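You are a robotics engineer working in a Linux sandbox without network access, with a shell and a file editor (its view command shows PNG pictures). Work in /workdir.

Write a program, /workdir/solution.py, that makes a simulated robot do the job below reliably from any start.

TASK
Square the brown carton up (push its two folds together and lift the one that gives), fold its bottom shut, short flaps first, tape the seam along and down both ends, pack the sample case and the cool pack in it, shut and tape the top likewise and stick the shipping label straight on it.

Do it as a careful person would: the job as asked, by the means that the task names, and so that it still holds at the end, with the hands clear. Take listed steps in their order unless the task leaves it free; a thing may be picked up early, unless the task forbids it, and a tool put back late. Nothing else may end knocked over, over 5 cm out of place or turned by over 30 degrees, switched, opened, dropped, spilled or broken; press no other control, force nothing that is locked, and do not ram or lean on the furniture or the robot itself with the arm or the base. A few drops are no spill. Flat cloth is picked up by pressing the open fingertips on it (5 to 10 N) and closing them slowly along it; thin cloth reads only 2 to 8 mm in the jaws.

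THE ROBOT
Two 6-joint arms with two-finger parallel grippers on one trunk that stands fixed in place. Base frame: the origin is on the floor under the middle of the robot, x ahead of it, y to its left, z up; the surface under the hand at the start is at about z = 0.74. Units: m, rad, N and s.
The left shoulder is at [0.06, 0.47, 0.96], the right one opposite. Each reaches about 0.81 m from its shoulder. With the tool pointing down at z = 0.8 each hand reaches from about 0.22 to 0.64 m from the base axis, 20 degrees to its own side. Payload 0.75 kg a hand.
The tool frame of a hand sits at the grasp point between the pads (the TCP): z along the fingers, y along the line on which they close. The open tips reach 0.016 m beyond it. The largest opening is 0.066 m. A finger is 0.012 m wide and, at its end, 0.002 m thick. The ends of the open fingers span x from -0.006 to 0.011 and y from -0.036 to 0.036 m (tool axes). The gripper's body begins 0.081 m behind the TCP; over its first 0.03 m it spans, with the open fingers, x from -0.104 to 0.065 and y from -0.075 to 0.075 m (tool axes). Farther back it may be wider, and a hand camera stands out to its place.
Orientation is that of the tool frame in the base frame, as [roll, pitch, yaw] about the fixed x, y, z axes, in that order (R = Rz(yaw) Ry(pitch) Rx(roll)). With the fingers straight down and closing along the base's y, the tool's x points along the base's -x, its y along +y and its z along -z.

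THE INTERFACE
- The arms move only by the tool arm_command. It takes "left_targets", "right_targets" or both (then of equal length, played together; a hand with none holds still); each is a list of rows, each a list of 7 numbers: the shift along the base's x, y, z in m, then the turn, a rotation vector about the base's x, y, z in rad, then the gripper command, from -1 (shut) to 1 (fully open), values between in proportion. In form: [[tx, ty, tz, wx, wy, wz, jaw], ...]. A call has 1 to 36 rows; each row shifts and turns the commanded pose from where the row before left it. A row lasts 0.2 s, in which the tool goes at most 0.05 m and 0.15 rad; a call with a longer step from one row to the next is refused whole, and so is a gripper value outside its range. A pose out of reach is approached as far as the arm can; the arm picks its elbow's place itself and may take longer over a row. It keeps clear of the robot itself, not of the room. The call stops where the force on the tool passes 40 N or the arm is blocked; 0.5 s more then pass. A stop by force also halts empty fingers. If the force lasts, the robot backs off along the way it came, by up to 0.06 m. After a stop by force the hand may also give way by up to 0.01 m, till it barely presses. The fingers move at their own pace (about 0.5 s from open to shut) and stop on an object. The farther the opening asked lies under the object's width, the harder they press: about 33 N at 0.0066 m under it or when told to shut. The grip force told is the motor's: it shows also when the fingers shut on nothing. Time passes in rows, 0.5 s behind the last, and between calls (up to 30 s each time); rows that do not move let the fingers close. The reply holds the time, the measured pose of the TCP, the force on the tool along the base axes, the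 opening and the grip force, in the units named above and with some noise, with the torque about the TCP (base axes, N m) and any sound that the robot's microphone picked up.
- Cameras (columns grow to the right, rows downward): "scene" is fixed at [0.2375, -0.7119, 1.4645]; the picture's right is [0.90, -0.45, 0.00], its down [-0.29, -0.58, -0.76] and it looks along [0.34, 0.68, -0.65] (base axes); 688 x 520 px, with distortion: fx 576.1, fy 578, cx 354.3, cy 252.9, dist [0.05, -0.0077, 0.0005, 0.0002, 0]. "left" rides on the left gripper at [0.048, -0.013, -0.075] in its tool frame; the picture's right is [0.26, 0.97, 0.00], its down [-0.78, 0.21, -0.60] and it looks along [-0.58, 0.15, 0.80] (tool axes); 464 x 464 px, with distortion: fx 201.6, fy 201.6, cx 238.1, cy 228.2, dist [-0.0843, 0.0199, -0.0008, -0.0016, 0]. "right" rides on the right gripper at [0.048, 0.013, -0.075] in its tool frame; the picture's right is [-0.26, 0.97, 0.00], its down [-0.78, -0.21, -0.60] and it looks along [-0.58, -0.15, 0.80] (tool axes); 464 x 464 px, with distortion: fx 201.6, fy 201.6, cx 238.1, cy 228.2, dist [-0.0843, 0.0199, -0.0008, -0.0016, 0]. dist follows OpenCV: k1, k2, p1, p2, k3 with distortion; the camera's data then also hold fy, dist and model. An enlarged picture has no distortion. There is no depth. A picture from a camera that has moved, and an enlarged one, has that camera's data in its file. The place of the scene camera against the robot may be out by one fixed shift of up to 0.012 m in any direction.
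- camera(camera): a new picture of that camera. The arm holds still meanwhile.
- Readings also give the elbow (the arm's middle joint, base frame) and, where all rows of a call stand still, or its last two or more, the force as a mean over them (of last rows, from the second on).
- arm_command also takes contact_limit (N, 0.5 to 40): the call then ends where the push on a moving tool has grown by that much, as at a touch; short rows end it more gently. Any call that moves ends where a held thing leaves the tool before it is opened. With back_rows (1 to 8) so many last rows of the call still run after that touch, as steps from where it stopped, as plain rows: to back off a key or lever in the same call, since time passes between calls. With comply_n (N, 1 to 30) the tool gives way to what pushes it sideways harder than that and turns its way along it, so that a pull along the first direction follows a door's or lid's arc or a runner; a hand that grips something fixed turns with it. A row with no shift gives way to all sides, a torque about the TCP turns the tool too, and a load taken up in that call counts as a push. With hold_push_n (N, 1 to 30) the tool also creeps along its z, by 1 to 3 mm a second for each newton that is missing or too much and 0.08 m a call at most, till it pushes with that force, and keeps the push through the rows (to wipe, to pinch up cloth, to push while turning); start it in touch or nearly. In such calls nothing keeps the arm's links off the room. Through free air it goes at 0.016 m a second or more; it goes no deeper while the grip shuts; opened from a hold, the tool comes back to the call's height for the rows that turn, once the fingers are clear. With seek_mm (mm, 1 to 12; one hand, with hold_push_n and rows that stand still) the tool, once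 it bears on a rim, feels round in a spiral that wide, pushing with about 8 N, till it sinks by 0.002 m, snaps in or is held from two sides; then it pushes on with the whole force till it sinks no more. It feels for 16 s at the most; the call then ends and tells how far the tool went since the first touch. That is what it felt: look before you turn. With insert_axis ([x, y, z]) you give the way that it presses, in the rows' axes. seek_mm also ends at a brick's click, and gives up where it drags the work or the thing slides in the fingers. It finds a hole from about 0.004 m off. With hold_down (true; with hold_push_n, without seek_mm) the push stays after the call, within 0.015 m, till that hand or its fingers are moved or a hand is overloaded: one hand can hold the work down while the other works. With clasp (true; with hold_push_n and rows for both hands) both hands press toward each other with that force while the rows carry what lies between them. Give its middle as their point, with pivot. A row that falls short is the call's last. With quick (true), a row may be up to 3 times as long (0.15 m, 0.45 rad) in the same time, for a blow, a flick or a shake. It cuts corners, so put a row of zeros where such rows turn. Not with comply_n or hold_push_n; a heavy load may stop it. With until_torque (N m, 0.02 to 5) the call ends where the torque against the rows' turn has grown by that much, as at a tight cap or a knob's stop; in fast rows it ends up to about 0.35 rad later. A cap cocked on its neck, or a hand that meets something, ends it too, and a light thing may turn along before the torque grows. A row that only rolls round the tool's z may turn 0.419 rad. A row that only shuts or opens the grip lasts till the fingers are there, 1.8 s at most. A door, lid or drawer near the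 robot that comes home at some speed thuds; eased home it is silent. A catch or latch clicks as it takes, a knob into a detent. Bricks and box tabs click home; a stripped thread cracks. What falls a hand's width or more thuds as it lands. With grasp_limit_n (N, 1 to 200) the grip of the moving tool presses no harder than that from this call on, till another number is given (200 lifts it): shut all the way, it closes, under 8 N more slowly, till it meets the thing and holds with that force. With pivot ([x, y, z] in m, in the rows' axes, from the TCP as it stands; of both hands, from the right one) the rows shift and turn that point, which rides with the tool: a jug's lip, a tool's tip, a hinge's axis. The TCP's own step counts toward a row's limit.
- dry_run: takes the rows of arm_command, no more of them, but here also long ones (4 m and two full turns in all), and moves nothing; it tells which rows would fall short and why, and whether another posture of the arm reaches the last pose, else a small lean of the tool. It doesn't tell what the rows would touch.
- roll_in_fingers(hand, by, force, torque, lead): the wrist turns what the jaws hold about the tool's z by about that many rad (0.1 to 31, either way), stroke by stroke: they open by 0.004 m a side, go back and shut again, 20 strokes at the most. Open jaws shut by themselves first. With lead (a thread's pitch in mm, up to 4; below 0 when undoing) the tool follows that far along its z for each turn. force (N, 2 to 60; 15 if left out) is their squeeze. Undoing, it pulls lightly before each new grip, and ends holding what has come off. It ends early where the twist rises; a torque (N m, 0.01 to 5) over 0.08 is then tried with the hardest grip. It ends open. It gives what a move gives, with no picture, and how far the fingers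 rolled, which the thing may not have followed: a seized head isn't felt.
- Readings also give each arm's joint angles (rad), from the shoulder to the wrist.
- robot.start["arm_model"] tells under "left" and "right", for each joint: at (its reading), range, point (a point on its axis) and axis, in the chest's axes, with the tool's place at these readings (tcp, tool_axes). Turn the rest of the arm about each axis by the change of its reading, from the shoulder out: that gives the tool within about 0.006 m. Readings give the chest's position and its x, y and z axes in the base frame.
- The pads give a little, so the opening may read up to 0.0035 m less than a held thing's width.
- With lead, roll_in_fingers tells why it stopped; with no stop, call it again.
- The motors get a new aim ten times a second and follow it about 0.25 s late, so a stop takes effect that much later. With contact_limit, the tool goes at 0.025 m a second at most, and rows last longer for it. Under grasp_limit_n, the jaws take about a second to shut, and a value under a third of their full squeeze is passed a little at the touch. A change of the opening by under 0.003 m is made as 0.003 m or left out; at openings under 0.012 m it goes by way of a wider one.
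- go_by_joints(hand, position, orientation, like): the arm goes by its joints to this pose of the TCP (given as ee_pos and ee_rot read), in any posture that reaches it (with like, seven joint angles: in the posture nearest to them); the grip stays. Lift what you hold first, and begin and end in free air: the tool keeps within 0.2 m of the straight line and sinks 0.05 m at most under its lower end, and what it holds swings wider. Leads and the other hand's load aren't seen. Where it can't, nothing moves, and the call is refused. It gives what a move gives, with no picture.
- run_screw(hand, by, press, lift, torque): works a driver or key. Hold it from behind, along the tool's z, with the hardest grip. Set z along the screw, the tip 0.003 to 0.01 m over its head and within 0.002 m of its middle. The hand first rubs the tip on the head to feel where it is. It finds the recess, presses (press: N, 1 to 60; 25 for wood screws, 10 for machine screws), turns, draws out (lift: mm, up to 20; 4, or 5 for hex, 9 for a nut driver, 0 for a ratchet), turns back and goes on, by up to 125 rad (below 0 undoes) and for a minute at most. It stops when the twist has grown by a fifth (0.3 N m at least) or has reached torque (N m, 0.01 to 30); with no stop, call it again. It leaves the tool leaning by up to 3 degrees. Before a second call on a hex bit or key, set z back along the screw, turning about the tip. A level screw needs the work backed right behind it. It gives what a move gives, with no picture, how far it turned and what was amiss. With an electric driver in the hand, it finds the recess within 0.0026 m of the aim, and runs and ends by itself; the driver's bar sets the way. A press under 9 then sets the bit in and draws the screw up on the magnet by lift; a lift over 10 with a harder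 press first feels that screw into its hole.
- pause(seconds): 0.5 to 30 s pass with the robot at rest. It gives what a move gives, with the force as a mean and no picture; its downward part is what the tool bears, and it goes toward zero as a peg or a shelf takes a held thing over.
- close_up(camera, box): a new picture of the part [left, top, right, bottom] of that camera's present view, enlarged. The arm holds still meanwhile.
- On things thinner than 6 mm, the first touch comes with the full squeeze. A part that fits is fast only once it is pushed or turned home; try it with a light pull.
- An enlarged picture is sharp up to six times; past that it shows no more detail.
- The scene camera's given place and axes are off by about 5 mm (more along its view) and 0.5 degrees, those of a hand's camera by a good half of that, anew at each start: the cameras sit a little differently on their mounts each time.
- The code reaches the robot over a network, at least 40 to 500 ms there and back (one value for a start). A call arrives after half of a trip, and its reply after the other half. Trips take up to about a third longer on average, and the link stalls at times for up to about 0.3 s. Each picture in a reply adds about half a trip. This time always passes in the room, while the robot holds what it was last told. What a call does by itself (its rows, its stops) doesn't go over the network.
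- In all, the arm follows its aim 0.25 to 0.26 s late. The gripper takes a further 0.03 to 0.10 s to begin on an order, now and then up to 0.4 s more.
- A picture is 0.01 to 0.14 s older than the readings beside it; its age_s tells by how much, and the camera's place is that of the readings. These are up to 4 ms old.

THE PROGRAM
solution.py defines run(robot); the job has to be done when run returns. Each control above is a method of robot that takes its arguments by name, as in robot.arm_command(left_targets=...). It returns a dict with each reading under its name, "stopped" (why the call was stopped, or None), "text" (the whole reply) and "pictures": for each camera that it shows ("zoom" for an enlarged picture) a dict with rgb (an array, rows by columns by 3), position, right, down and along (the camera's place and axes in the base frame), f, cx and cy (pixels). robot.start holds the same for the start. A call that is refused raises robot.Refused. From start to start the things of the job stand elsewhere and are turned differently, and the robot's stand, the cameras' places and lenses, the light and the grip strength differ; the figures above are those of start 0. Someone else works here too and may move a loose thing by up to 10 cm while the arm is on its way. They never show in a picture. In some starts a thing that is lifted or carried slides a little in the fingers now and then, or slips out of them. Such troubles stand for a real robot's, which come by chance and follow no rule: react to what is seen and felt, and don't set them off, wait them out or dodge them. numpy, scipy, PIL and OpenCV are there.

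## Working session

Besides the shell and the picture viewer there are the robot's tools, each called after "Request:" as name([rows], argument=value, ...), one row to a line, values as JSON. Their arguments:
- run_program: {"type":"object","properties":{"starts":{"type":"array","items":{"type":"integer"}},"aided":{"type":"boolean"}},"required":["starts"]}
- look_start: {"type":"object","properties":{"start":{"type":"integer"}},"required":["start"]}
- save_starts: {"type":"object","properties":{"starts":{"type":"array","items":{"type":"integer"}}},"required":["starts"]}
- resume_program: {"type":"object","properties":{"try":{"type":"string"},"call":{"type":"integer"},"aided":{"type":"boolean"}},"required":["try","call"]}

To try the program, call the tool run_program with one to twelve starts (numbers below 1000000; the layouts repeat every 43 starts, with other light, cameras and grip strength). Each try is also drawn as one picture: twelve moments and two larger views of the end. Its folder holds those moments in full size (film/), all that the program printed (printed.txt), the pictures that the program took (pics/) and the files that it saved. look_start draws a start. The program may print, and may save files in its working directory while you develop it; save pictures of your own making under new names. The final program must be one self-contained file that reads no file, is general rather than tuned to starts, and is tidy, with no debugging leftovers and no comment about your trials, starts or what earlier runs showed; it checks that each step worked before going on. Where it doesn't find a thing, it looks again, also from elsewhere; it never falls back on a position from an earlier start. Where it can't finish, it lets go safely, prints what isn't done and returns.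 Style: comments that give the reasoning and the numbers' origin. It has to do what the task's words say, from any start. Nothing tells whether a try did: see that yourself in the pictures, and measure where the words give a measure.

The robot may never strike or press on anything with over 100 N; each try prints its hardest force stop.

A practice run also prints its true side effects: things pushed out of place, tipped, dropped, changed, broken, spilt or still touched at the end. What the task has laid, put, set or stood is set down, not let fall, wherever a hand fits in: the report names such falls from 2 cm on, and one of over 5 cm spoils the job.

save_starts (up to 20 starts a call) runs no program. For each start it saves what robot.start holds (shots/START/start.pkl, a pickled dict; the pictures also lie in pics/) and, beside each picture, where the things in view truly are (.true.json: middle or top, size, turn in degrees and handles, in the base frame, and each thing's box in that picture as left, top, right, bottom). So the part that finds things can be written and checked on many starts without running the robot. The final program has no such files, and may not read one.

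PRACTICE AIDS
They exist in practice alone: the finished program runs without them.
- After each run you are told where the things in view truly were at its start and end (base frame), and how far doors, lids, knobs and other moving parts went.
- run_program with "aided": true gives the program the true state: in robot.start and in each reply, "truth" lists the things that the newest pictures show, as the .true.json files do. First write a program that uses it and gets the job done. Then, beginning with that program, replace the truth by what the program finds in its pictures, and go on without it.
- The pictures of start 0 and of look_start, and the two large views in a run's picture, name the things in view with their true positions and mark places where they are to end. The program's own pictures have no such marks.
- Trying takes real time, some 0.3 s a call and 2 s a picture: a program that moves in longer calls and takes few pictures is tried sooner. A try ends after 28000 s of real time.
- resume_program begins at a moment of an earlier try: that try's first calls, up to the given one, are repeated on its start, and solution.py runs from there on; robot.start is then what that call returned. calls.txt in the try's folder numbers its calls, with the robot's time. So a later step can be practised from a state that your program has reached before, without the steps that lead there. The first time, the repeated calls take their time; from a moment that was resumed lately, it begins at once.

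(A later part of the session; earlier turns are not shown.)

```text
truly, at the start (base frame, m): brown carton middle [0.368, -0.186, 0.742], turned -82.0 degrees; sample case middle [0.37, 0.033, 0.771], turned -174.0 degrees; brown carton inside top [0.324, -0.192, 0.816], turned -82.0 degrees; cool pack middle [0.358, 0.137, 0.761], turned -174.0 degrees; shipping label middle [0.536, 0.033, 0.815], turned -81.0 degrees; brown carton left wall middle [0.364, -0.154, 0.748], turned to 2.0 degrees (shut 90.0, open 0.0); brown carton left bottom flap middle [0.281, -0.165, 0.748], turned to 0.0 degrees (shut 90.0, open 0.0); brown carton front bottom flap middle [0.282, -0.198, 0.742], turned to 0.0 degrees (shut 90.0, open 0.0); brown carton back wall middle [0.388, -0.33, 0.751], turned to 178.0 degrees (shut 90.0, open 0.0); brown carton left top flap middle [0.447, -0.143, 0.748], turned to 0.0 degrees (shut 90.0, open 0.0); cold goods tray middle [0.364, 0.085, 0.748], turned -174.0 degrees; brown carton front top flap middle [0.455, -0.174, 0.742], turned to 0.0 degrees (shut 90.0, open 0.0); brown carton back bottom flap middle [0.301, -0.342, 0.751], turned to 0.0 degrees (shut 90.0, open 0.0); brown carton back top flap middle [0.475, -0.318, 0.751], turned to 0.0 degrees (shut 90.0, open 0.0); label feeder middle [0.562, 0.037, 0.777], turned -81.0 degrees
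truly, at the end (base frame, m): brown carton middle [0.386, -0.217, 0.792], turned 177.0 degrees; shipping label middle [0.389, -0.115, 0.845], turned -92.0 degrees; brown carton front top flap middle [0.387, -0.18, 0.843], turned to 90.2 degrees (shut 90.0, open 0.0); brown carton right top flap middle [0.317, -0.138, 0.839], turned to 90.0 degrees (shut 90.0, open 0.0); cold goods tray middle [0.364, 0.085, 0.748], turned -173.0 degrees; brown carton left top flap middle [0.456, -0.147, 0.839], turned to 90.0 degrees (shut 90.0, open 0.0); brown carton back top flap middle [0.385, -0.105, 0.843], turned to 90.3 degrees (shut 90.0, open 0.0); brown carton right wall middle [0.28, -0.137, 0.792], turned to 87.7 degrees (shut 90.0, open 0.0); red tape gun middle [0.373, -0.569, 0.769], turned 1.0 degrees; brown carton back wall middle [0.387, -0.068, 0.792], turned to 92.3 degrees (shut 90.0, open 0.0); brown carton right bottom flap middle [0.317, -0.138, 0.745], turned to 89.7 degrees (shut 90.0, open 0.0); brown carton left wall middle [0.493, -0.147, 0.792], turned to 87.7 degrees (shut 90.0, open 0.0); label feeder middle [0.562, 0.037, 0.777], turned -81.0 degrees
truly, parts that move: brown carton left wall turns from 90 (shut) to 0 (open) degrees: 2 at the start, 2 to 135 on the way, 87.7 at the end; brown carton left bottom flap turns from 90 (shut) to 0 (open) degrees: 0 at the start, 0 to 153.7 on the way, 89.7 at the end; brown carton front bottom flap turns from 90 (shut) to 0 (open) degrees: 0 at the start, -2 to 90.5 on the way, 90.1 at the end; brown carton back wall turns from 90 (shut) to 0 (open) degrees: 178 at the start, 45 to 178 on the way, 92.3 at the end; brown carton left top flap turns from 90 (shut) to 0 (open) degrees: 0 at the start, 0 to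 143.5 on the way, 90 at the end; brown carton front top flap turns from 90 (shut) to 0 (open) degrees: 0 at the start, -69.6 to 90.4 on the way, 90.2 at the end; brown carton back bottom flap turns from 90 (shut) to 0 (open) degrees: 0 at the start, 0 to 90.5 on the way, 90 at the end; brown carton back top flap turns from 90 (shut) to 0 (open) degrees: 0 at the start, -79.1 to 90.4 on the way, 90.3 at the end

start 3125: the program ran to its end; ended at 1272 s after 805 calls; force stops 0; side effects: none; picture: runs/110_start3125/film.png
truly, at the start (base frame, m): brown carton middle [0.406, -0.194, 0.742], turned -101.0 degrees; sample case middle [0.472, 0.071, 0.771], turned -85.0 degrees; brown carton inside top [0.362, -0.186, 0.816], turned -101.0 degrees; cool pack middle [0.368, 0.062, 0.761], turned -85.0 degrees; shipping label middle [0.606, 0.064, 0.815], turned -69.0 degrees; brown carton left bottom flap middle [0.33, -0.147, 0.748], turned to 0.0 degrees (shut 90.0, open 0.0); brown carton front bottom flap middle [0.32, -0.178, 0.742], turned to 0.0 degrees (shut 90.0, open 0.0); brown carton left wall middle [0.412, -0.162, 0.748], turned to 2.0 degrees (shut 90.0, open 0.0); cold goods tray middle [0.42, 0.067, 0.748], turned -85.0 degrees; brown carton back bottom flap middle [0.294, -0.32, 0.751], turned to 0.0 degrees (shut 90.0, open 0.0); brown carton back wall middle [0.38, -0.336, 0.751], turned to 178.0 degrees (shut 90.0, open 0.0); brown carton left top flap middle [0.495, -0.177, 0.748], turned to 0.0 degrees (shut 90.0, open 0.0); brown carton front top flap middle [0.492, -0.21, 0.742], turned to 0.0 degrees (shut 90.0, open 0.0); brown carton back top flap middle [0.466, -0.352, 0.751], turned to 0.0 degrees (shut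 90.0, open 0.0); label feeder middle [0.631, 0.074, 0.777], turned -69.0 degrees
truly, at the end (base frame, m): brown carton middle [0.385, -0.217, 0.792], turned 176.0 degrees; shipping label middle [0.394, -0.118, 0.845], turned -94.0 degrees; brown carton front top flap middle [0.388, -0.18, 0.843], turned to 90.2 degrees (shut 90.0, open 0.0); brown carton right top flap middle [0.318, -0.135, 0.839], turned to 89.9 degrees (shut 90.0, open 0.0); brown carton left top flap middle [0.457, -0.149, 0.839], turned to 90.5 degrees (shut 90.0, open 0.0); brown carton back top flap middle [0.387, -0.105, 0.843], turned to 90.3 degrees (shut 90.0, open 0.0); brown carton right wall middle [0.281, -0.134, 0.792], turned to 87.3 degrees (shut 90.0, open 0.0); cold goods tray middle [0.42, 0.067, 0.748], turned -85.0 degrees; brown carton back wall middle [0.39, -0.068, 0.792], turned to 92.7 degrees (shut 90.0, open 0.0); red tape gun middle [0.431, -0.553, 0.769], turned 14.0 degrees; brown carton right bottom flap middle [0.318, -0.135, 0.745], turned to 89.7 degrees (shut 90.0, open 0.0); brown carton left wall middle [0.494, -0.151, 0.792], turned to 87.3 degrees (shut 90.0, open 0.0); label feeder middle [0.631, 0.073, 0.777], turned -68.0 degrees
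truly, parts that move: brown carton left bottom flap turns from 90 (shut) to 0 (open) degrees: 0 at the start, 0 to 152.4 on the way, 89.7 at the end; brown carton front bottom flap turns from 90 (shut) to 0 (open) degrees: 0 at the start, -2.1 to 90.4 on the way, 90 at the end; brown carton left wall turns from 90 (shut) to 0 (open) degrees: 2 at the start, 2 to 134.7 on the way, 87.3 at the end; brown carton back bottom flap turns from 90 (shut) to 0 (open) degrees: 0 at the start, 0 to 90.4 on the way, 90.1 at the end; brown carton back wall turns from 90 (shut) to 0 (open) degrees: 178 at the start, 45.3 to 178 on the way, 92.7 at the end; brown carton left top flap turns from 90 (shut) to 0 (open) degrees: 0 at the start, 0 to 149.6 on the way, 90.5 at the end; brown carton front top flap turns from 90 (shut) to 0 (open) degrees: 0 at the start, -67.1 to 90.4 on the way, 90.2 at the end; brown carton back top flap turns from 90 (shut) to 0 (open) degrees: 0 at the start, -77 to 90.4 on the way, 90.3 at the end

start 3126: the program ran to its end; ended at 1263 s after 792 calls; force stops 0; side effects: none; picture: runs/110_start3126/film.png
truly, at the start (base frame, m): brown carton middle [0.418, -0.065, 0.742], turned -62.0 degrees; sample case middle [0.382, 0.33, 0.771], turned 25.0 degrees; brown carton inside top [0.379, -0.086, 0.816], turned -62.0 degrees; cool pack middle [0.426, 0.236, 0.761], turned 25.0 degrees; shipping label middle [0.606, 0.227, 0.815], turned -68.0 degrees; cold goods tray middle [0.404, 0.283, 0.748], turned 25.0 degrees; brown carton left bottom flap middle [0.329, -0.076, 0.748], turned to 0.0 degrees (shut 90.0, open 0.0); brown carton front bottom flap middle [0.341, -0.107, 0.742], turned to 0.0 degrees (shut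 90.0, open 0.0); brown carton left wall middle [0.403, -0.036, 0.748], turned to 2.0 degrees (shut 90.0, open 0.0); brown carton left top flap middle [0.476, 0.004, 0.748], turned to 0.0 degrees (shut 90.0, open 0.0); brown carton back bottom flap middle [0.41, -0.234, 0.751], turned to 0.0 degrees (shut 90.0, open 0.0); brown carton front top flap middle [0.495, -0.023, 0.742], turned to 0.0 degrees (shut 90.0, open 0.0); label feeder middle [0.63, 0.237, 0.777], turned -68.0 degrees; brown carton back wall middle [0.487, -0.192, 0.751], turned to 178.0 degrees (shut 90.0, open 0.0); brown carton back top flap middle [0.564, -0.151, 0.751], turned to 0.0 degrees (shut 90.0, open 0.0)
truly, at the end (base frame, m): brown carton middle [0.379, -0.212, 0.792], turned 175.0 degrees; shipping label middle [0.388, -0.109, 0.845], turned -98.0 degrees; brown carton front top flap middle [0.382, -0.175, 0.843], turned to 90.1 degrees (shut 90.0, open 0.0); brown carton right top flap middle [0.313, -0.13, 0.839], turned to 90.0 degrees (shut 90.0, open 0.0); red tape gun middle [0.449, -0.39, 0.769], turned 0.0 degrees; brown carton left top flap middle [0.452, -0.146, 0.839], turned to 90.0 degrees (shut 90.0, open 0.0); cold goods tray middle [0.404, 0.283, 0.748], turned 25.0 degrees; brown carton back top flap middle [0.383, -0.1, 0.843], turned to 90.3 degrees (shut 90.0, open 0.0); brown carton right wall middle [0.276, -0.128, 0.792], turned to 87.5 degrees (shut 90.0, open 0.0); brown carton back wall middle [0.386, -0.064, 0.792], turned to 92.5 degrees (shut 90.0, open 0.0); brown carton front bottom flap middle [0.382, -0.175, 0.742], turned to 90.0 degrees (shut 90.0, open 0.0); brown carton left wall middle [0.489, -0.148, 0.792], turned to 87.5 degrees (shut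 90.0, open 0.0); brown carton right bottom flap middle [0.313, -0.13, 0.745], turned to 89.7 degrees (shut 90.0, open 0.0); label feeder middle [0.63, 0.237, 0.777], turned -68.0 degrees
truly, parts that move: brown carton left bottom flap turns from 90 (shut) to 0 (open) degrees: 0 at the start, 0 to 152.2 on the way, 89.7 at the end; brown carton front bottom flap turns from 90 (shut) to 0 (open) degrees: 0 at the start, -2 to 90.4 on the way, 90 at the end; brown carton left wall turns from 90 (shut) to 0 (open) degrees: 2 at the start, 2 to 135 on the way, 87.5 at the end; brown carton left top flap turns from 90 (shut) to 0 (open) degrees: 0 at the start, 0 to 146.9 on the way, 90 at the end; brown carton back bottom flap turns from 90 (shut) to 0 (open) degrees: 0 at the start, 0 to 90.4 on the way, 90 at the end; brown carton front top flap turns from 90 (shut) to 0 (open) degrees: 0 at the start, -70 to 90.4 on the way, 90.1 at the end; brown carton back wall turns from 90 (shut) to 0 (open) degrees: 178 at the start, 45 to 178 on the way, 92.5 at the end; brown carton back top flap turns from 90 (shut) to 0 (open) degrees: 0 at the start, -70.8 to 90.4 on the way, 90.3 at the end

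start 3130: the program ran to its end; ended at 1341 s after 774 calls; force stops 0; side effects: none; picture: runs/110_start3130/film.png
truly, at the start (base frame, m): brown carton middle [0.459, -0.137, 0.742], turned -82.0 degrees; sample case middle [0.384, 0.08, 0.771], turned -176.0 degrees; brown carton inside top [0.414, -0.143, 0.816], turned -82.0 degrees; cool pack middle [0.377, 0.183, 0.761], turned -176.0 degrees; shipping label middle [0.599, 0.085, 0.815], turned -84.0 degrees; cold goods tray middle [0.381, 0.131, 0.748], turned -176.0 degrees; brown carton front bottom flap middle [0.372, -0.148, 0.742], turned to 0.0 degrees (shut 90.0, open 0.0); brown carton left bottom flap middle [0.371, -0.115, 0.748], turned to 0.0 degrees (shut 90.0, open 0.0); brown carton back bottom flap middle [0.391, -0.292, 0.751], turned to 0.0 degrees (shut 90.0, open 0.0); brown carton left wall middle [0.454, -0.104, 0.748], turned to 2.0 degrees (shut 90.0, open 0.0); brown carton back wall middle [0.478, -0.28, 0.751], turned to 178.0 degrees (shut 90.0, open 0.0); brown carton left top flap middle [0.537, -0.093, 0.748], turned to 0.0 degrees (shut 90.0, open 0.0); brown carton front top flap middle [0.545, -0.125, 0.742], turned to 0.0 degrees (shut 90.0, open 0.0); label feeder middle [0.625, 0.087, 0.777], turned -84.0 degrees; brown carton back top flap middle [0.564, -0.269, 0.751], turned to 0.0 degrees (shut 90.0, open 0.0); red tape gun middle [0.468, -0.503, 0.769], turned -23.0 degrees
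truly, at the end (base frame, m): brown carton middle [0.383, -0.211, 0.792], turned 176.0 degrees; shipping label middle [0.383, -0.112, 0.845], turned -94.0 degrees; brown carton front top flap middle [0.385, -0.174, 0.843], turned to 90.1 degrees (shut 90.0, open 0.0); brown carton right top flap middle [0.315, -0.131, 0.839], turned to 89.9 degrees (shut 90.0, open 0.0); cold goods tray middle [0.381, 0.131, 0.748], turned -176.0 degrees; brown carton left top flap middle [0.454, -0.143, 0.839], turned to 89.9 degrees (shut 90.0, open 0.0); brown carton back top flap middle [0.384, -0.1, 0.843], turned to 90.2 degrees (shut 90.0, open 0.0); brown carton right wall middle [0.278, -0.13, 0.792], turned to 87.3 degrees (shut 90.0, open 0.0); red tape gun middle [0.458, -0.493, 0.769], turned -16.0 degrees; brown carton back wall middle [0.386, -0.063, 0.792], turned to 92.7 degrees (shut 90.0, open 0.0); brown carton right bottom flap middle [0.315, -0.131, 0.745], turned to 89.7 degrees (shut 90.0, open 0.0); brown carton left wall middle [0.491, -0.144, 0.792], turned to 87.3 degrees (shut 90.0, open 0.0); label feeder middle [0.625, 0.087, 0.777], turned -84.0 degrees
truly, parts that move: brown carton front bottom flap turns from 90 (shut) to 0 (open) degrees: 0 at the start, -2.1 to 90.4 on the way, 90 at the end; brown carton left bottom flap turns from 90 (shut) to 0 (open) degrees: 0 at the start, 0 to 152.6 on the way, 89.7 at the end; brown carton back bottom flap turns from 90 (shut) to 0 (open) degrees: 0 at the start, 0 to 90.4 on the way, 90 at the end; brown carton left wall turns from 90 (shut) to 0 (open) degrees: 2 at the start, 2 to 134.4 on the way, 87.3 at the end; brown carton back wall turns from 90 (shut) to 0 (open) degrees: 178 at the start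, 45.6 to 178 on the way, 92.7 at the end; brown carton left top flap turns from 90 (shut) to 0 (open) degrees: 0 at the start, 0 to 146 on the way, 89.9 at the end; brown carton front top flap turns from 90 (shut) to 0 (open) degrees: 0 at the start, -67.9 to 90.3 on the way, 90.1 at the end; brown carton back top flap turns from 90 (shut) to 0 (open) degrees: 0 at the start, -81.3 to 90.4 on the way, 90.2 at the end

start 3131: the program ran to its end; ended at 1459 s after 966 calls; force stops 0; side effects: none; picture: runs/110_start3131/film.png
truly, at the start (base frame, m): brown carton middle [0.37, 0.021, 0.742], turned -102.0 degrees; sample case middle [0.416, 0.245, 0.771], turned -96.0 degrees; brown carton inside top [0.326, 0.03, 0.816], turned -102.0 degrees; cool pack middle [0.313, 0.256, 0.761], turned -96.0 degrees; shipping label middle [0.553, 0.141, 0.815], turned -96.0 degrees; brown carton back wall middle [0.341, -0.121, 0.751], turned to 178.0 degrees (shut 90.0, open 0.0); brown carton back bottom flap middle [0.255, -0.103, 0.751], turned to 0.0 degrees (shut 90.0, open 0.0); brown carton back top flap middle [0.426, -0.138, 0.751], turned to 0.0 degrees (shut 90.0, open 0.0); brown carton left wall middle [0.376, 0.053, 0.748], turned to 2.0 degrees (shut 90.0, open 0.0); brown carton front bottom flap middle [0.284, 0.039, 0.742], turned to 0.0 degrees (shut 90.0, open 0.0); brown carton front top flap middle [0.456, 0.004, 0.742], turned to 0.0 degrees (shut 90.0, open 0.0); brown carton left bottom flap middle [0.294, 0.07, 0.748], turned to 0.0 degrees (shut 90.0, open 0.0); brown carton left top flap middle [0.458, 0.036, 0.748], turned to 0.0 degrees (shut 90.0, open 0.0); cold goods tray middle [0.364, 0.251, 0.748],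 turned -96.0 degrees; label feeder middle [0.579, 0.138, 0.777], turned -96.0 degrees; red tape gun middle [0.408, -0.411, 0.769], turned 9.0 degrees
truly, at the end (base frame, m): brown carton middle [0.382, -0.21, 0.792], turned 175.0 degrees; shipping label middle [0.384, -0.114, 0.845], turned -95.0 degrees; brown carton front top flap middle [0.385, -0.174, 0.843], turned to 90.2 degrees (shut 90.0, open 0.0); red tape gun middle [0.396, -0.411, 0.769], turned 10.0 degrees; brown carton right top flap middle [0.315, -0.129, 0.839], turned to 89.9 degrees (shut 90.0, open 0.0); cold goods tray middle [0.364, 0.251, 0.748], turned -96.0 degrees; brown carton left top flap middle [0.454, -0.143, 0.839], turned to 89.9 degrees (shut 90.0, open 0.0); brown carton back top flap middle [0.385, -0.099, 0.843], turned to 90.3 degrees (shut 90.0, open 0.0); brown carton right wall middle [0.278, -0.127, 0.792], turned to 87.3 degrees (shut 90.0, open 0.0); brown carton back wall middle [0.388, -0.062, 0.792], turned to 92.7 degrees (shut 90.0, open 0.0); brown carton right bottom flap middle [0.315, -0.129, 0.745], turned to 89.7 degrees (shut 90.0, open 0.0); brown carton left wall middle [0.491, -0.145, 0.792], turned to 87.3 degrees (shut 90.0, open 0.0); label feeder middle [0.579, 0.138, 0.777], turned -96.0 degrees
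truly, parts that move: brown carton back wall turns from 90 (shut) to 0 (open) degrees: 178 at the start, 45 to 178 on the way, 92.7 at the end; brown carton back bottom flap turns from 90 (shut) to 0 (open) degrees: 0 at the start, 0 to 90.4 on the way, 90 at the end; brown carton back top flap turns from 90 (shut) to 0 (open) degrees: 0 at the start, -65.9 to 90.4 on the way, 90.3 at the end; brown carton left wall turns from 90 (shut) to 0 (open) degrees: 2 at the start, 2 to 135 on the way, 87.3 at the end; brown carton front bottom flap turns from 90 (shut) to 0 (open) degrees: 0 at the start, -2.1 to 90.4 on the way, 90 at the end; brown carton front top flap turns from 90 (shut) to 0 (open) degrees: 0 at the start, -66.8 to 90.4 on the way, 90.2 at the end; brown carton left bottom flap turns from 90 (shut) to 0 (open) degrees: 0 at the start, 0 to 152.6 on the way, 89.7 at the end; brown carton left top flap turns from 90 (shut) to 0 (open) degrees: 0 at the start, 0 to 145.7 on the way, 89.9 at the end

start 3132: the program ran to its end; ended at 1533 s after 821 calls; force stops 0; side effects: none; picture: runs/110_start3132/film.png
truly, at the start (base frame, m): brown carton middle [0.375, -0.158, 0.742], turned -83.0 degrees; sample case middle [0.438, 0.145, 0.771], turned -83.0 degrees; brown carton inside top [0.33, -0.163, 0.816], turned -83.0 degrees; cool pack middle [0.335, 0.134, 0.761], turned -83.0 degrees; shipping label middle [0.585, 0.145, 0.815], turned -94.0 degrees; brown carton back wall middle [0.391, -0.301, 0.751], turned to 178.0 degrees (shut 90.0, open 0.0); cold goods tray middle [0.387, 0.14, 0.748], turned -83.0 degrees; brown carton back top flap middle [0.478, -0.291, 0.751], turned to 0.0 degrees (shut 90.0, open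 0.0); brown carton back bottom flap middle [0.304, -0.312, 0.751], turned to 0.0 degrees (shut 90.0, open 0.0); brown carton left wall middle [0.371, -0.125, 0.748], turned to 2.0 degrees (shut 90.0, open 0.0); brown carton front top flap middle [0.462, -0.147, 0.742], turned to 0.0 degrees (shut 90.0, open 0.0); brown carton front bottom flap middle [0.288, -0.168, 0.742], turned to 0.0 degrees (shut 90.0, open 0.0); brown carton left top flap middle [0.454, -0.116, 0.748], turned to 0.0 degrees (shut 90.0, open 0.0); brown carton left bottom flap middle [0.288, -0.135, 0.748], turned to 0.0 degrees (shut 90.0, open 0.0); label feeder middle [0.611, 0.143, 0.777], turned -94.0 degrees; red tape gun middle [0.456, -0.518, 0.769], turned 3.0 degrees
truly, at the end (base frame, m): brown carton middle [0.386, -0.218, 0.792], turned 176.0 degrees; shipping label middle [0.388, -0.124, 0.845], turned -93.0 degrees; brown carton front top flap middle [0.388, -0.181, 0.843], turned to 90.1 degrees (shut 90.0, open 0.0); brown carton right top flap middle [0.318, -0.137, 0.839], turned to 89.9 degrees (shut 90.0, open 0.0); cold goods tray middle [0.387, 0.14, 0.748], turned -83.0 degrees; brown carton left top flap middle [0.457, -0.149, 0.839], turned to 89.9 degrees (shut 90.0, open 0.0); brown carton back top flap middle [0.386, -0.106, 0.843], turned to 90.2 degrees (shut 90.0, open 0.0); brown carton right wall middle [0.281, -0.136, 0.792], turned to 87.3 degrees (shut 90.0, open 0.0); red tape gun middle [0.446, -0.518, 0.769], turned 7.0 degrees; brown carton back wall middle [0.389, -0.069, 0.792], turned to 92.7 degrees (shut 90.0, open 0.0); brown carton front bottom flap middle [0.388, -0.181, 0.742], turned to 90.0 degrees (shut 90.0, open 0.0); brown carton left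 wall middle [0.494, -0.15, 0.792], turned to 87.3 degrees (shut 90.0, open 0.0); label feeder middle [0.611, 0.143, 0.777], turned -94.0 degrees
truly, parts that move: brown carton back wall turns from 90 (shut) to 0 (open) degrees: 178 at the start, 45.6 to 178 on the way, 92.7 at the end; brown carton back top flap turns from 90 (shut) to 0 (open) degrees: 0 at the start, -72.5 to 90.4 on the way, 90.2 at the end; brown carton back bottom flap turns from 90 (shut) to 0 (open) degrees: 0 at the start, 0 to 90.4 on the way, 90 at the end; brown carton left wall turns from 90 (shut) to 0 (open) degrees: 2 at the start, 2 to 134.4 on the way, 87.3 at the end; brown carton front top flap turns from 90 (shut) to 0 (open) degrees: 0 at the start, -68.2 to 90.4 on the way, 90.1 at the end; brown carton front bottom flap turns from 90 (shut) to 0 (open) degrees: 0 at the start, -1.9 to 90.4 on the way, 90 at the end; brown carton left top flap turns from 90 (shut) to 0 (open) degrees: 0 at the start, 0 to 144.8 on the way, 89.9 at the end; brown carton left bottom flap turns from 90 (shut) to 0 (open) degrees: 0 at the start, 0 to 153.8 on the way, 89.7 at the end
```

```bash
cd /workdir && cat fail.sh && ./fail.sh 110 2>&1 | head -120
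```

```text
#!/bin/bash
# fail.sh RUN : overview of mishaps
for r in runs/$1*; do echo "# ${r:5} $(grep -E '^== ' $r/log.txt | tail -1 | cut -c1-60)"; awk '/^==/{s=$2} /Could|CRASH|STOP|MOVED|thud|TROUBLE|JUMP/{print " ",s,$0}' $r/log.txt | uniq | cut -c1-${2:-130} | head -${3:-14}; done
# 110_start3097 == 19 ALL DONE (call 788, t 1161, real 1404)
# 110_start3099 == 19 ALL DONE (call 798, t 1312, real 1512)
# 110_start3100 == 14 tape the top (call 728, t 1097, real 1316)
  12   MOVED sample case [13 -65]
  12   JUMP sample case [7 -62]
  12 Could not pack the sample case: the sample case has been moved.
  14 Could not tape the top: the roller lays no tape on the seam.
  14   STOP 895 stopped in row 12 (right hand): the held thing left the tool; the commanded pose is now the measured one
  14 Could not tape the top: stopped in row 12 (right hand): the held thing left the tool; the commanded pose is now the measured 
  14   MOVED tape gun [-21 -78]
  14 Could not tape the top: the tape gun is not to be found.
  14   JUMP tape gun [-158 41]
  14   [995] heard: thud, thud
  14 Could not tape the top: the tape gun is not to be found.
  14 TROUBLE 1093 gave up [-0.6  -0.6  -0.6  -0.6   0.25  0.25]
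# 110_start3103 == 8 tip the carton on its end (call 346, t 528, real 762)
  8 Could not tip the carton on its end: the carton has not come along.
  8 Could not tip the carton on its end: the carton is not to be found.
  8 TROUBLE 605 gave up [ 0.25 -0.6   0.23  0.25  0.25  0.25]
# 110_start3104 == 12 pack the sample case (call 496, t 718, real 923)
  3   STOP 149 stopped in row 5 (right hand): the held thing left the tool; the commanded pose is now the measured one
  12   MOVED sample case [33 -57]
  12   JUMP sample case [25 -42]
  12 Could not pack the sample case: the sample case has been moved.
  12   JUMP sample case [21 -32]
  12 Could not pack the sample case: the right hand has no room to bring the sample case.
  12 TROUBLE 613 gave up [-0.13 -0.6   0.25  0.25  0.25  0.25]
# 110_start3111 == 19 ALL DONE (call 765, t 1114, real 1295)
# 110_start3117 == 19 ALL DONE (call 771, t 1376, real 1501)
  3   STOP 117 stopped in row 5 (right hand): the held thing left the tool; the commanded pose is now the measured one
  9 Could not stand it upright: the left hand has no room to get at the carton.
# 110_start3125 == 19 ALL DONE (call 805, t 1270, real 1406)
  2   JUMP carton [33 1]
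# 110_start3126 == 19 ALL DONE (call 792, t 1260, real 1384)
# 110_start3130 == 19 ALL DONE (call 774, t 1337, real 1460)
  3   STOP 121 stopped in row 5 (right hand): the held thing left the tool; the commanded pose is now the measured one
# 110_start3131 == 19 ALL DONE (call 966, t 1457, real 1590)
  2   JUMP carton [35 5]
  11   STOP 509 stopped in row 5 (right hand): the held thing left the tool; the commanded pose is now the measured one
  11 Could not pack the cool pack: stopped in row 5 (right hand): the held thing left the tool; the commanded pose is now the meas
  11   JUMP cool pack [30 -6]
  12   MOVED sample case [-36 -90]
  12 Could not pack the sample case: the sample case is not in the right hand.
  12   JUMP sample case [-36 -92]
# 110_start3132 == 19 ALL DONE (call 821, t 1528, real 1585)
  5   STOP 198 stopped in row 15 (right hand): the held thing left the tool; the commanded pose is now the measured one
  5 Could not tape the bottom: stopped in row 15 (right hand): the held thing left the tool; the commanded pose is now the measure
  5   MOVED tape gun [31 66]
  5   JUMP tape gun [31 70]
```

```bash
cd /workdir; wc -l src/*.py; ls
```

```text
   120 src/10_math.py
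   295 src/20_motion.py
   316 src/30_vision.py
   189 src/35_things.py
   321 src/40_cell.py
   330 src/50_carton.py
   165 src/60_flaps.py
    98 src/65_packing.py
   343 src/70_tape.py
   118 src/75_label.py
    48 src/85_job.py
    13 src/90_run.py
  2356 total
__pycache__
brief.sh
dev
fail.sh
last.sh
logs.sh
mk.sh
pics
res.sh
rs.sh
runs
sheet.py
short.sh
shots
solution.py
src
src_old_1031
st.sh
start0
tape.sh
tl.sh
```

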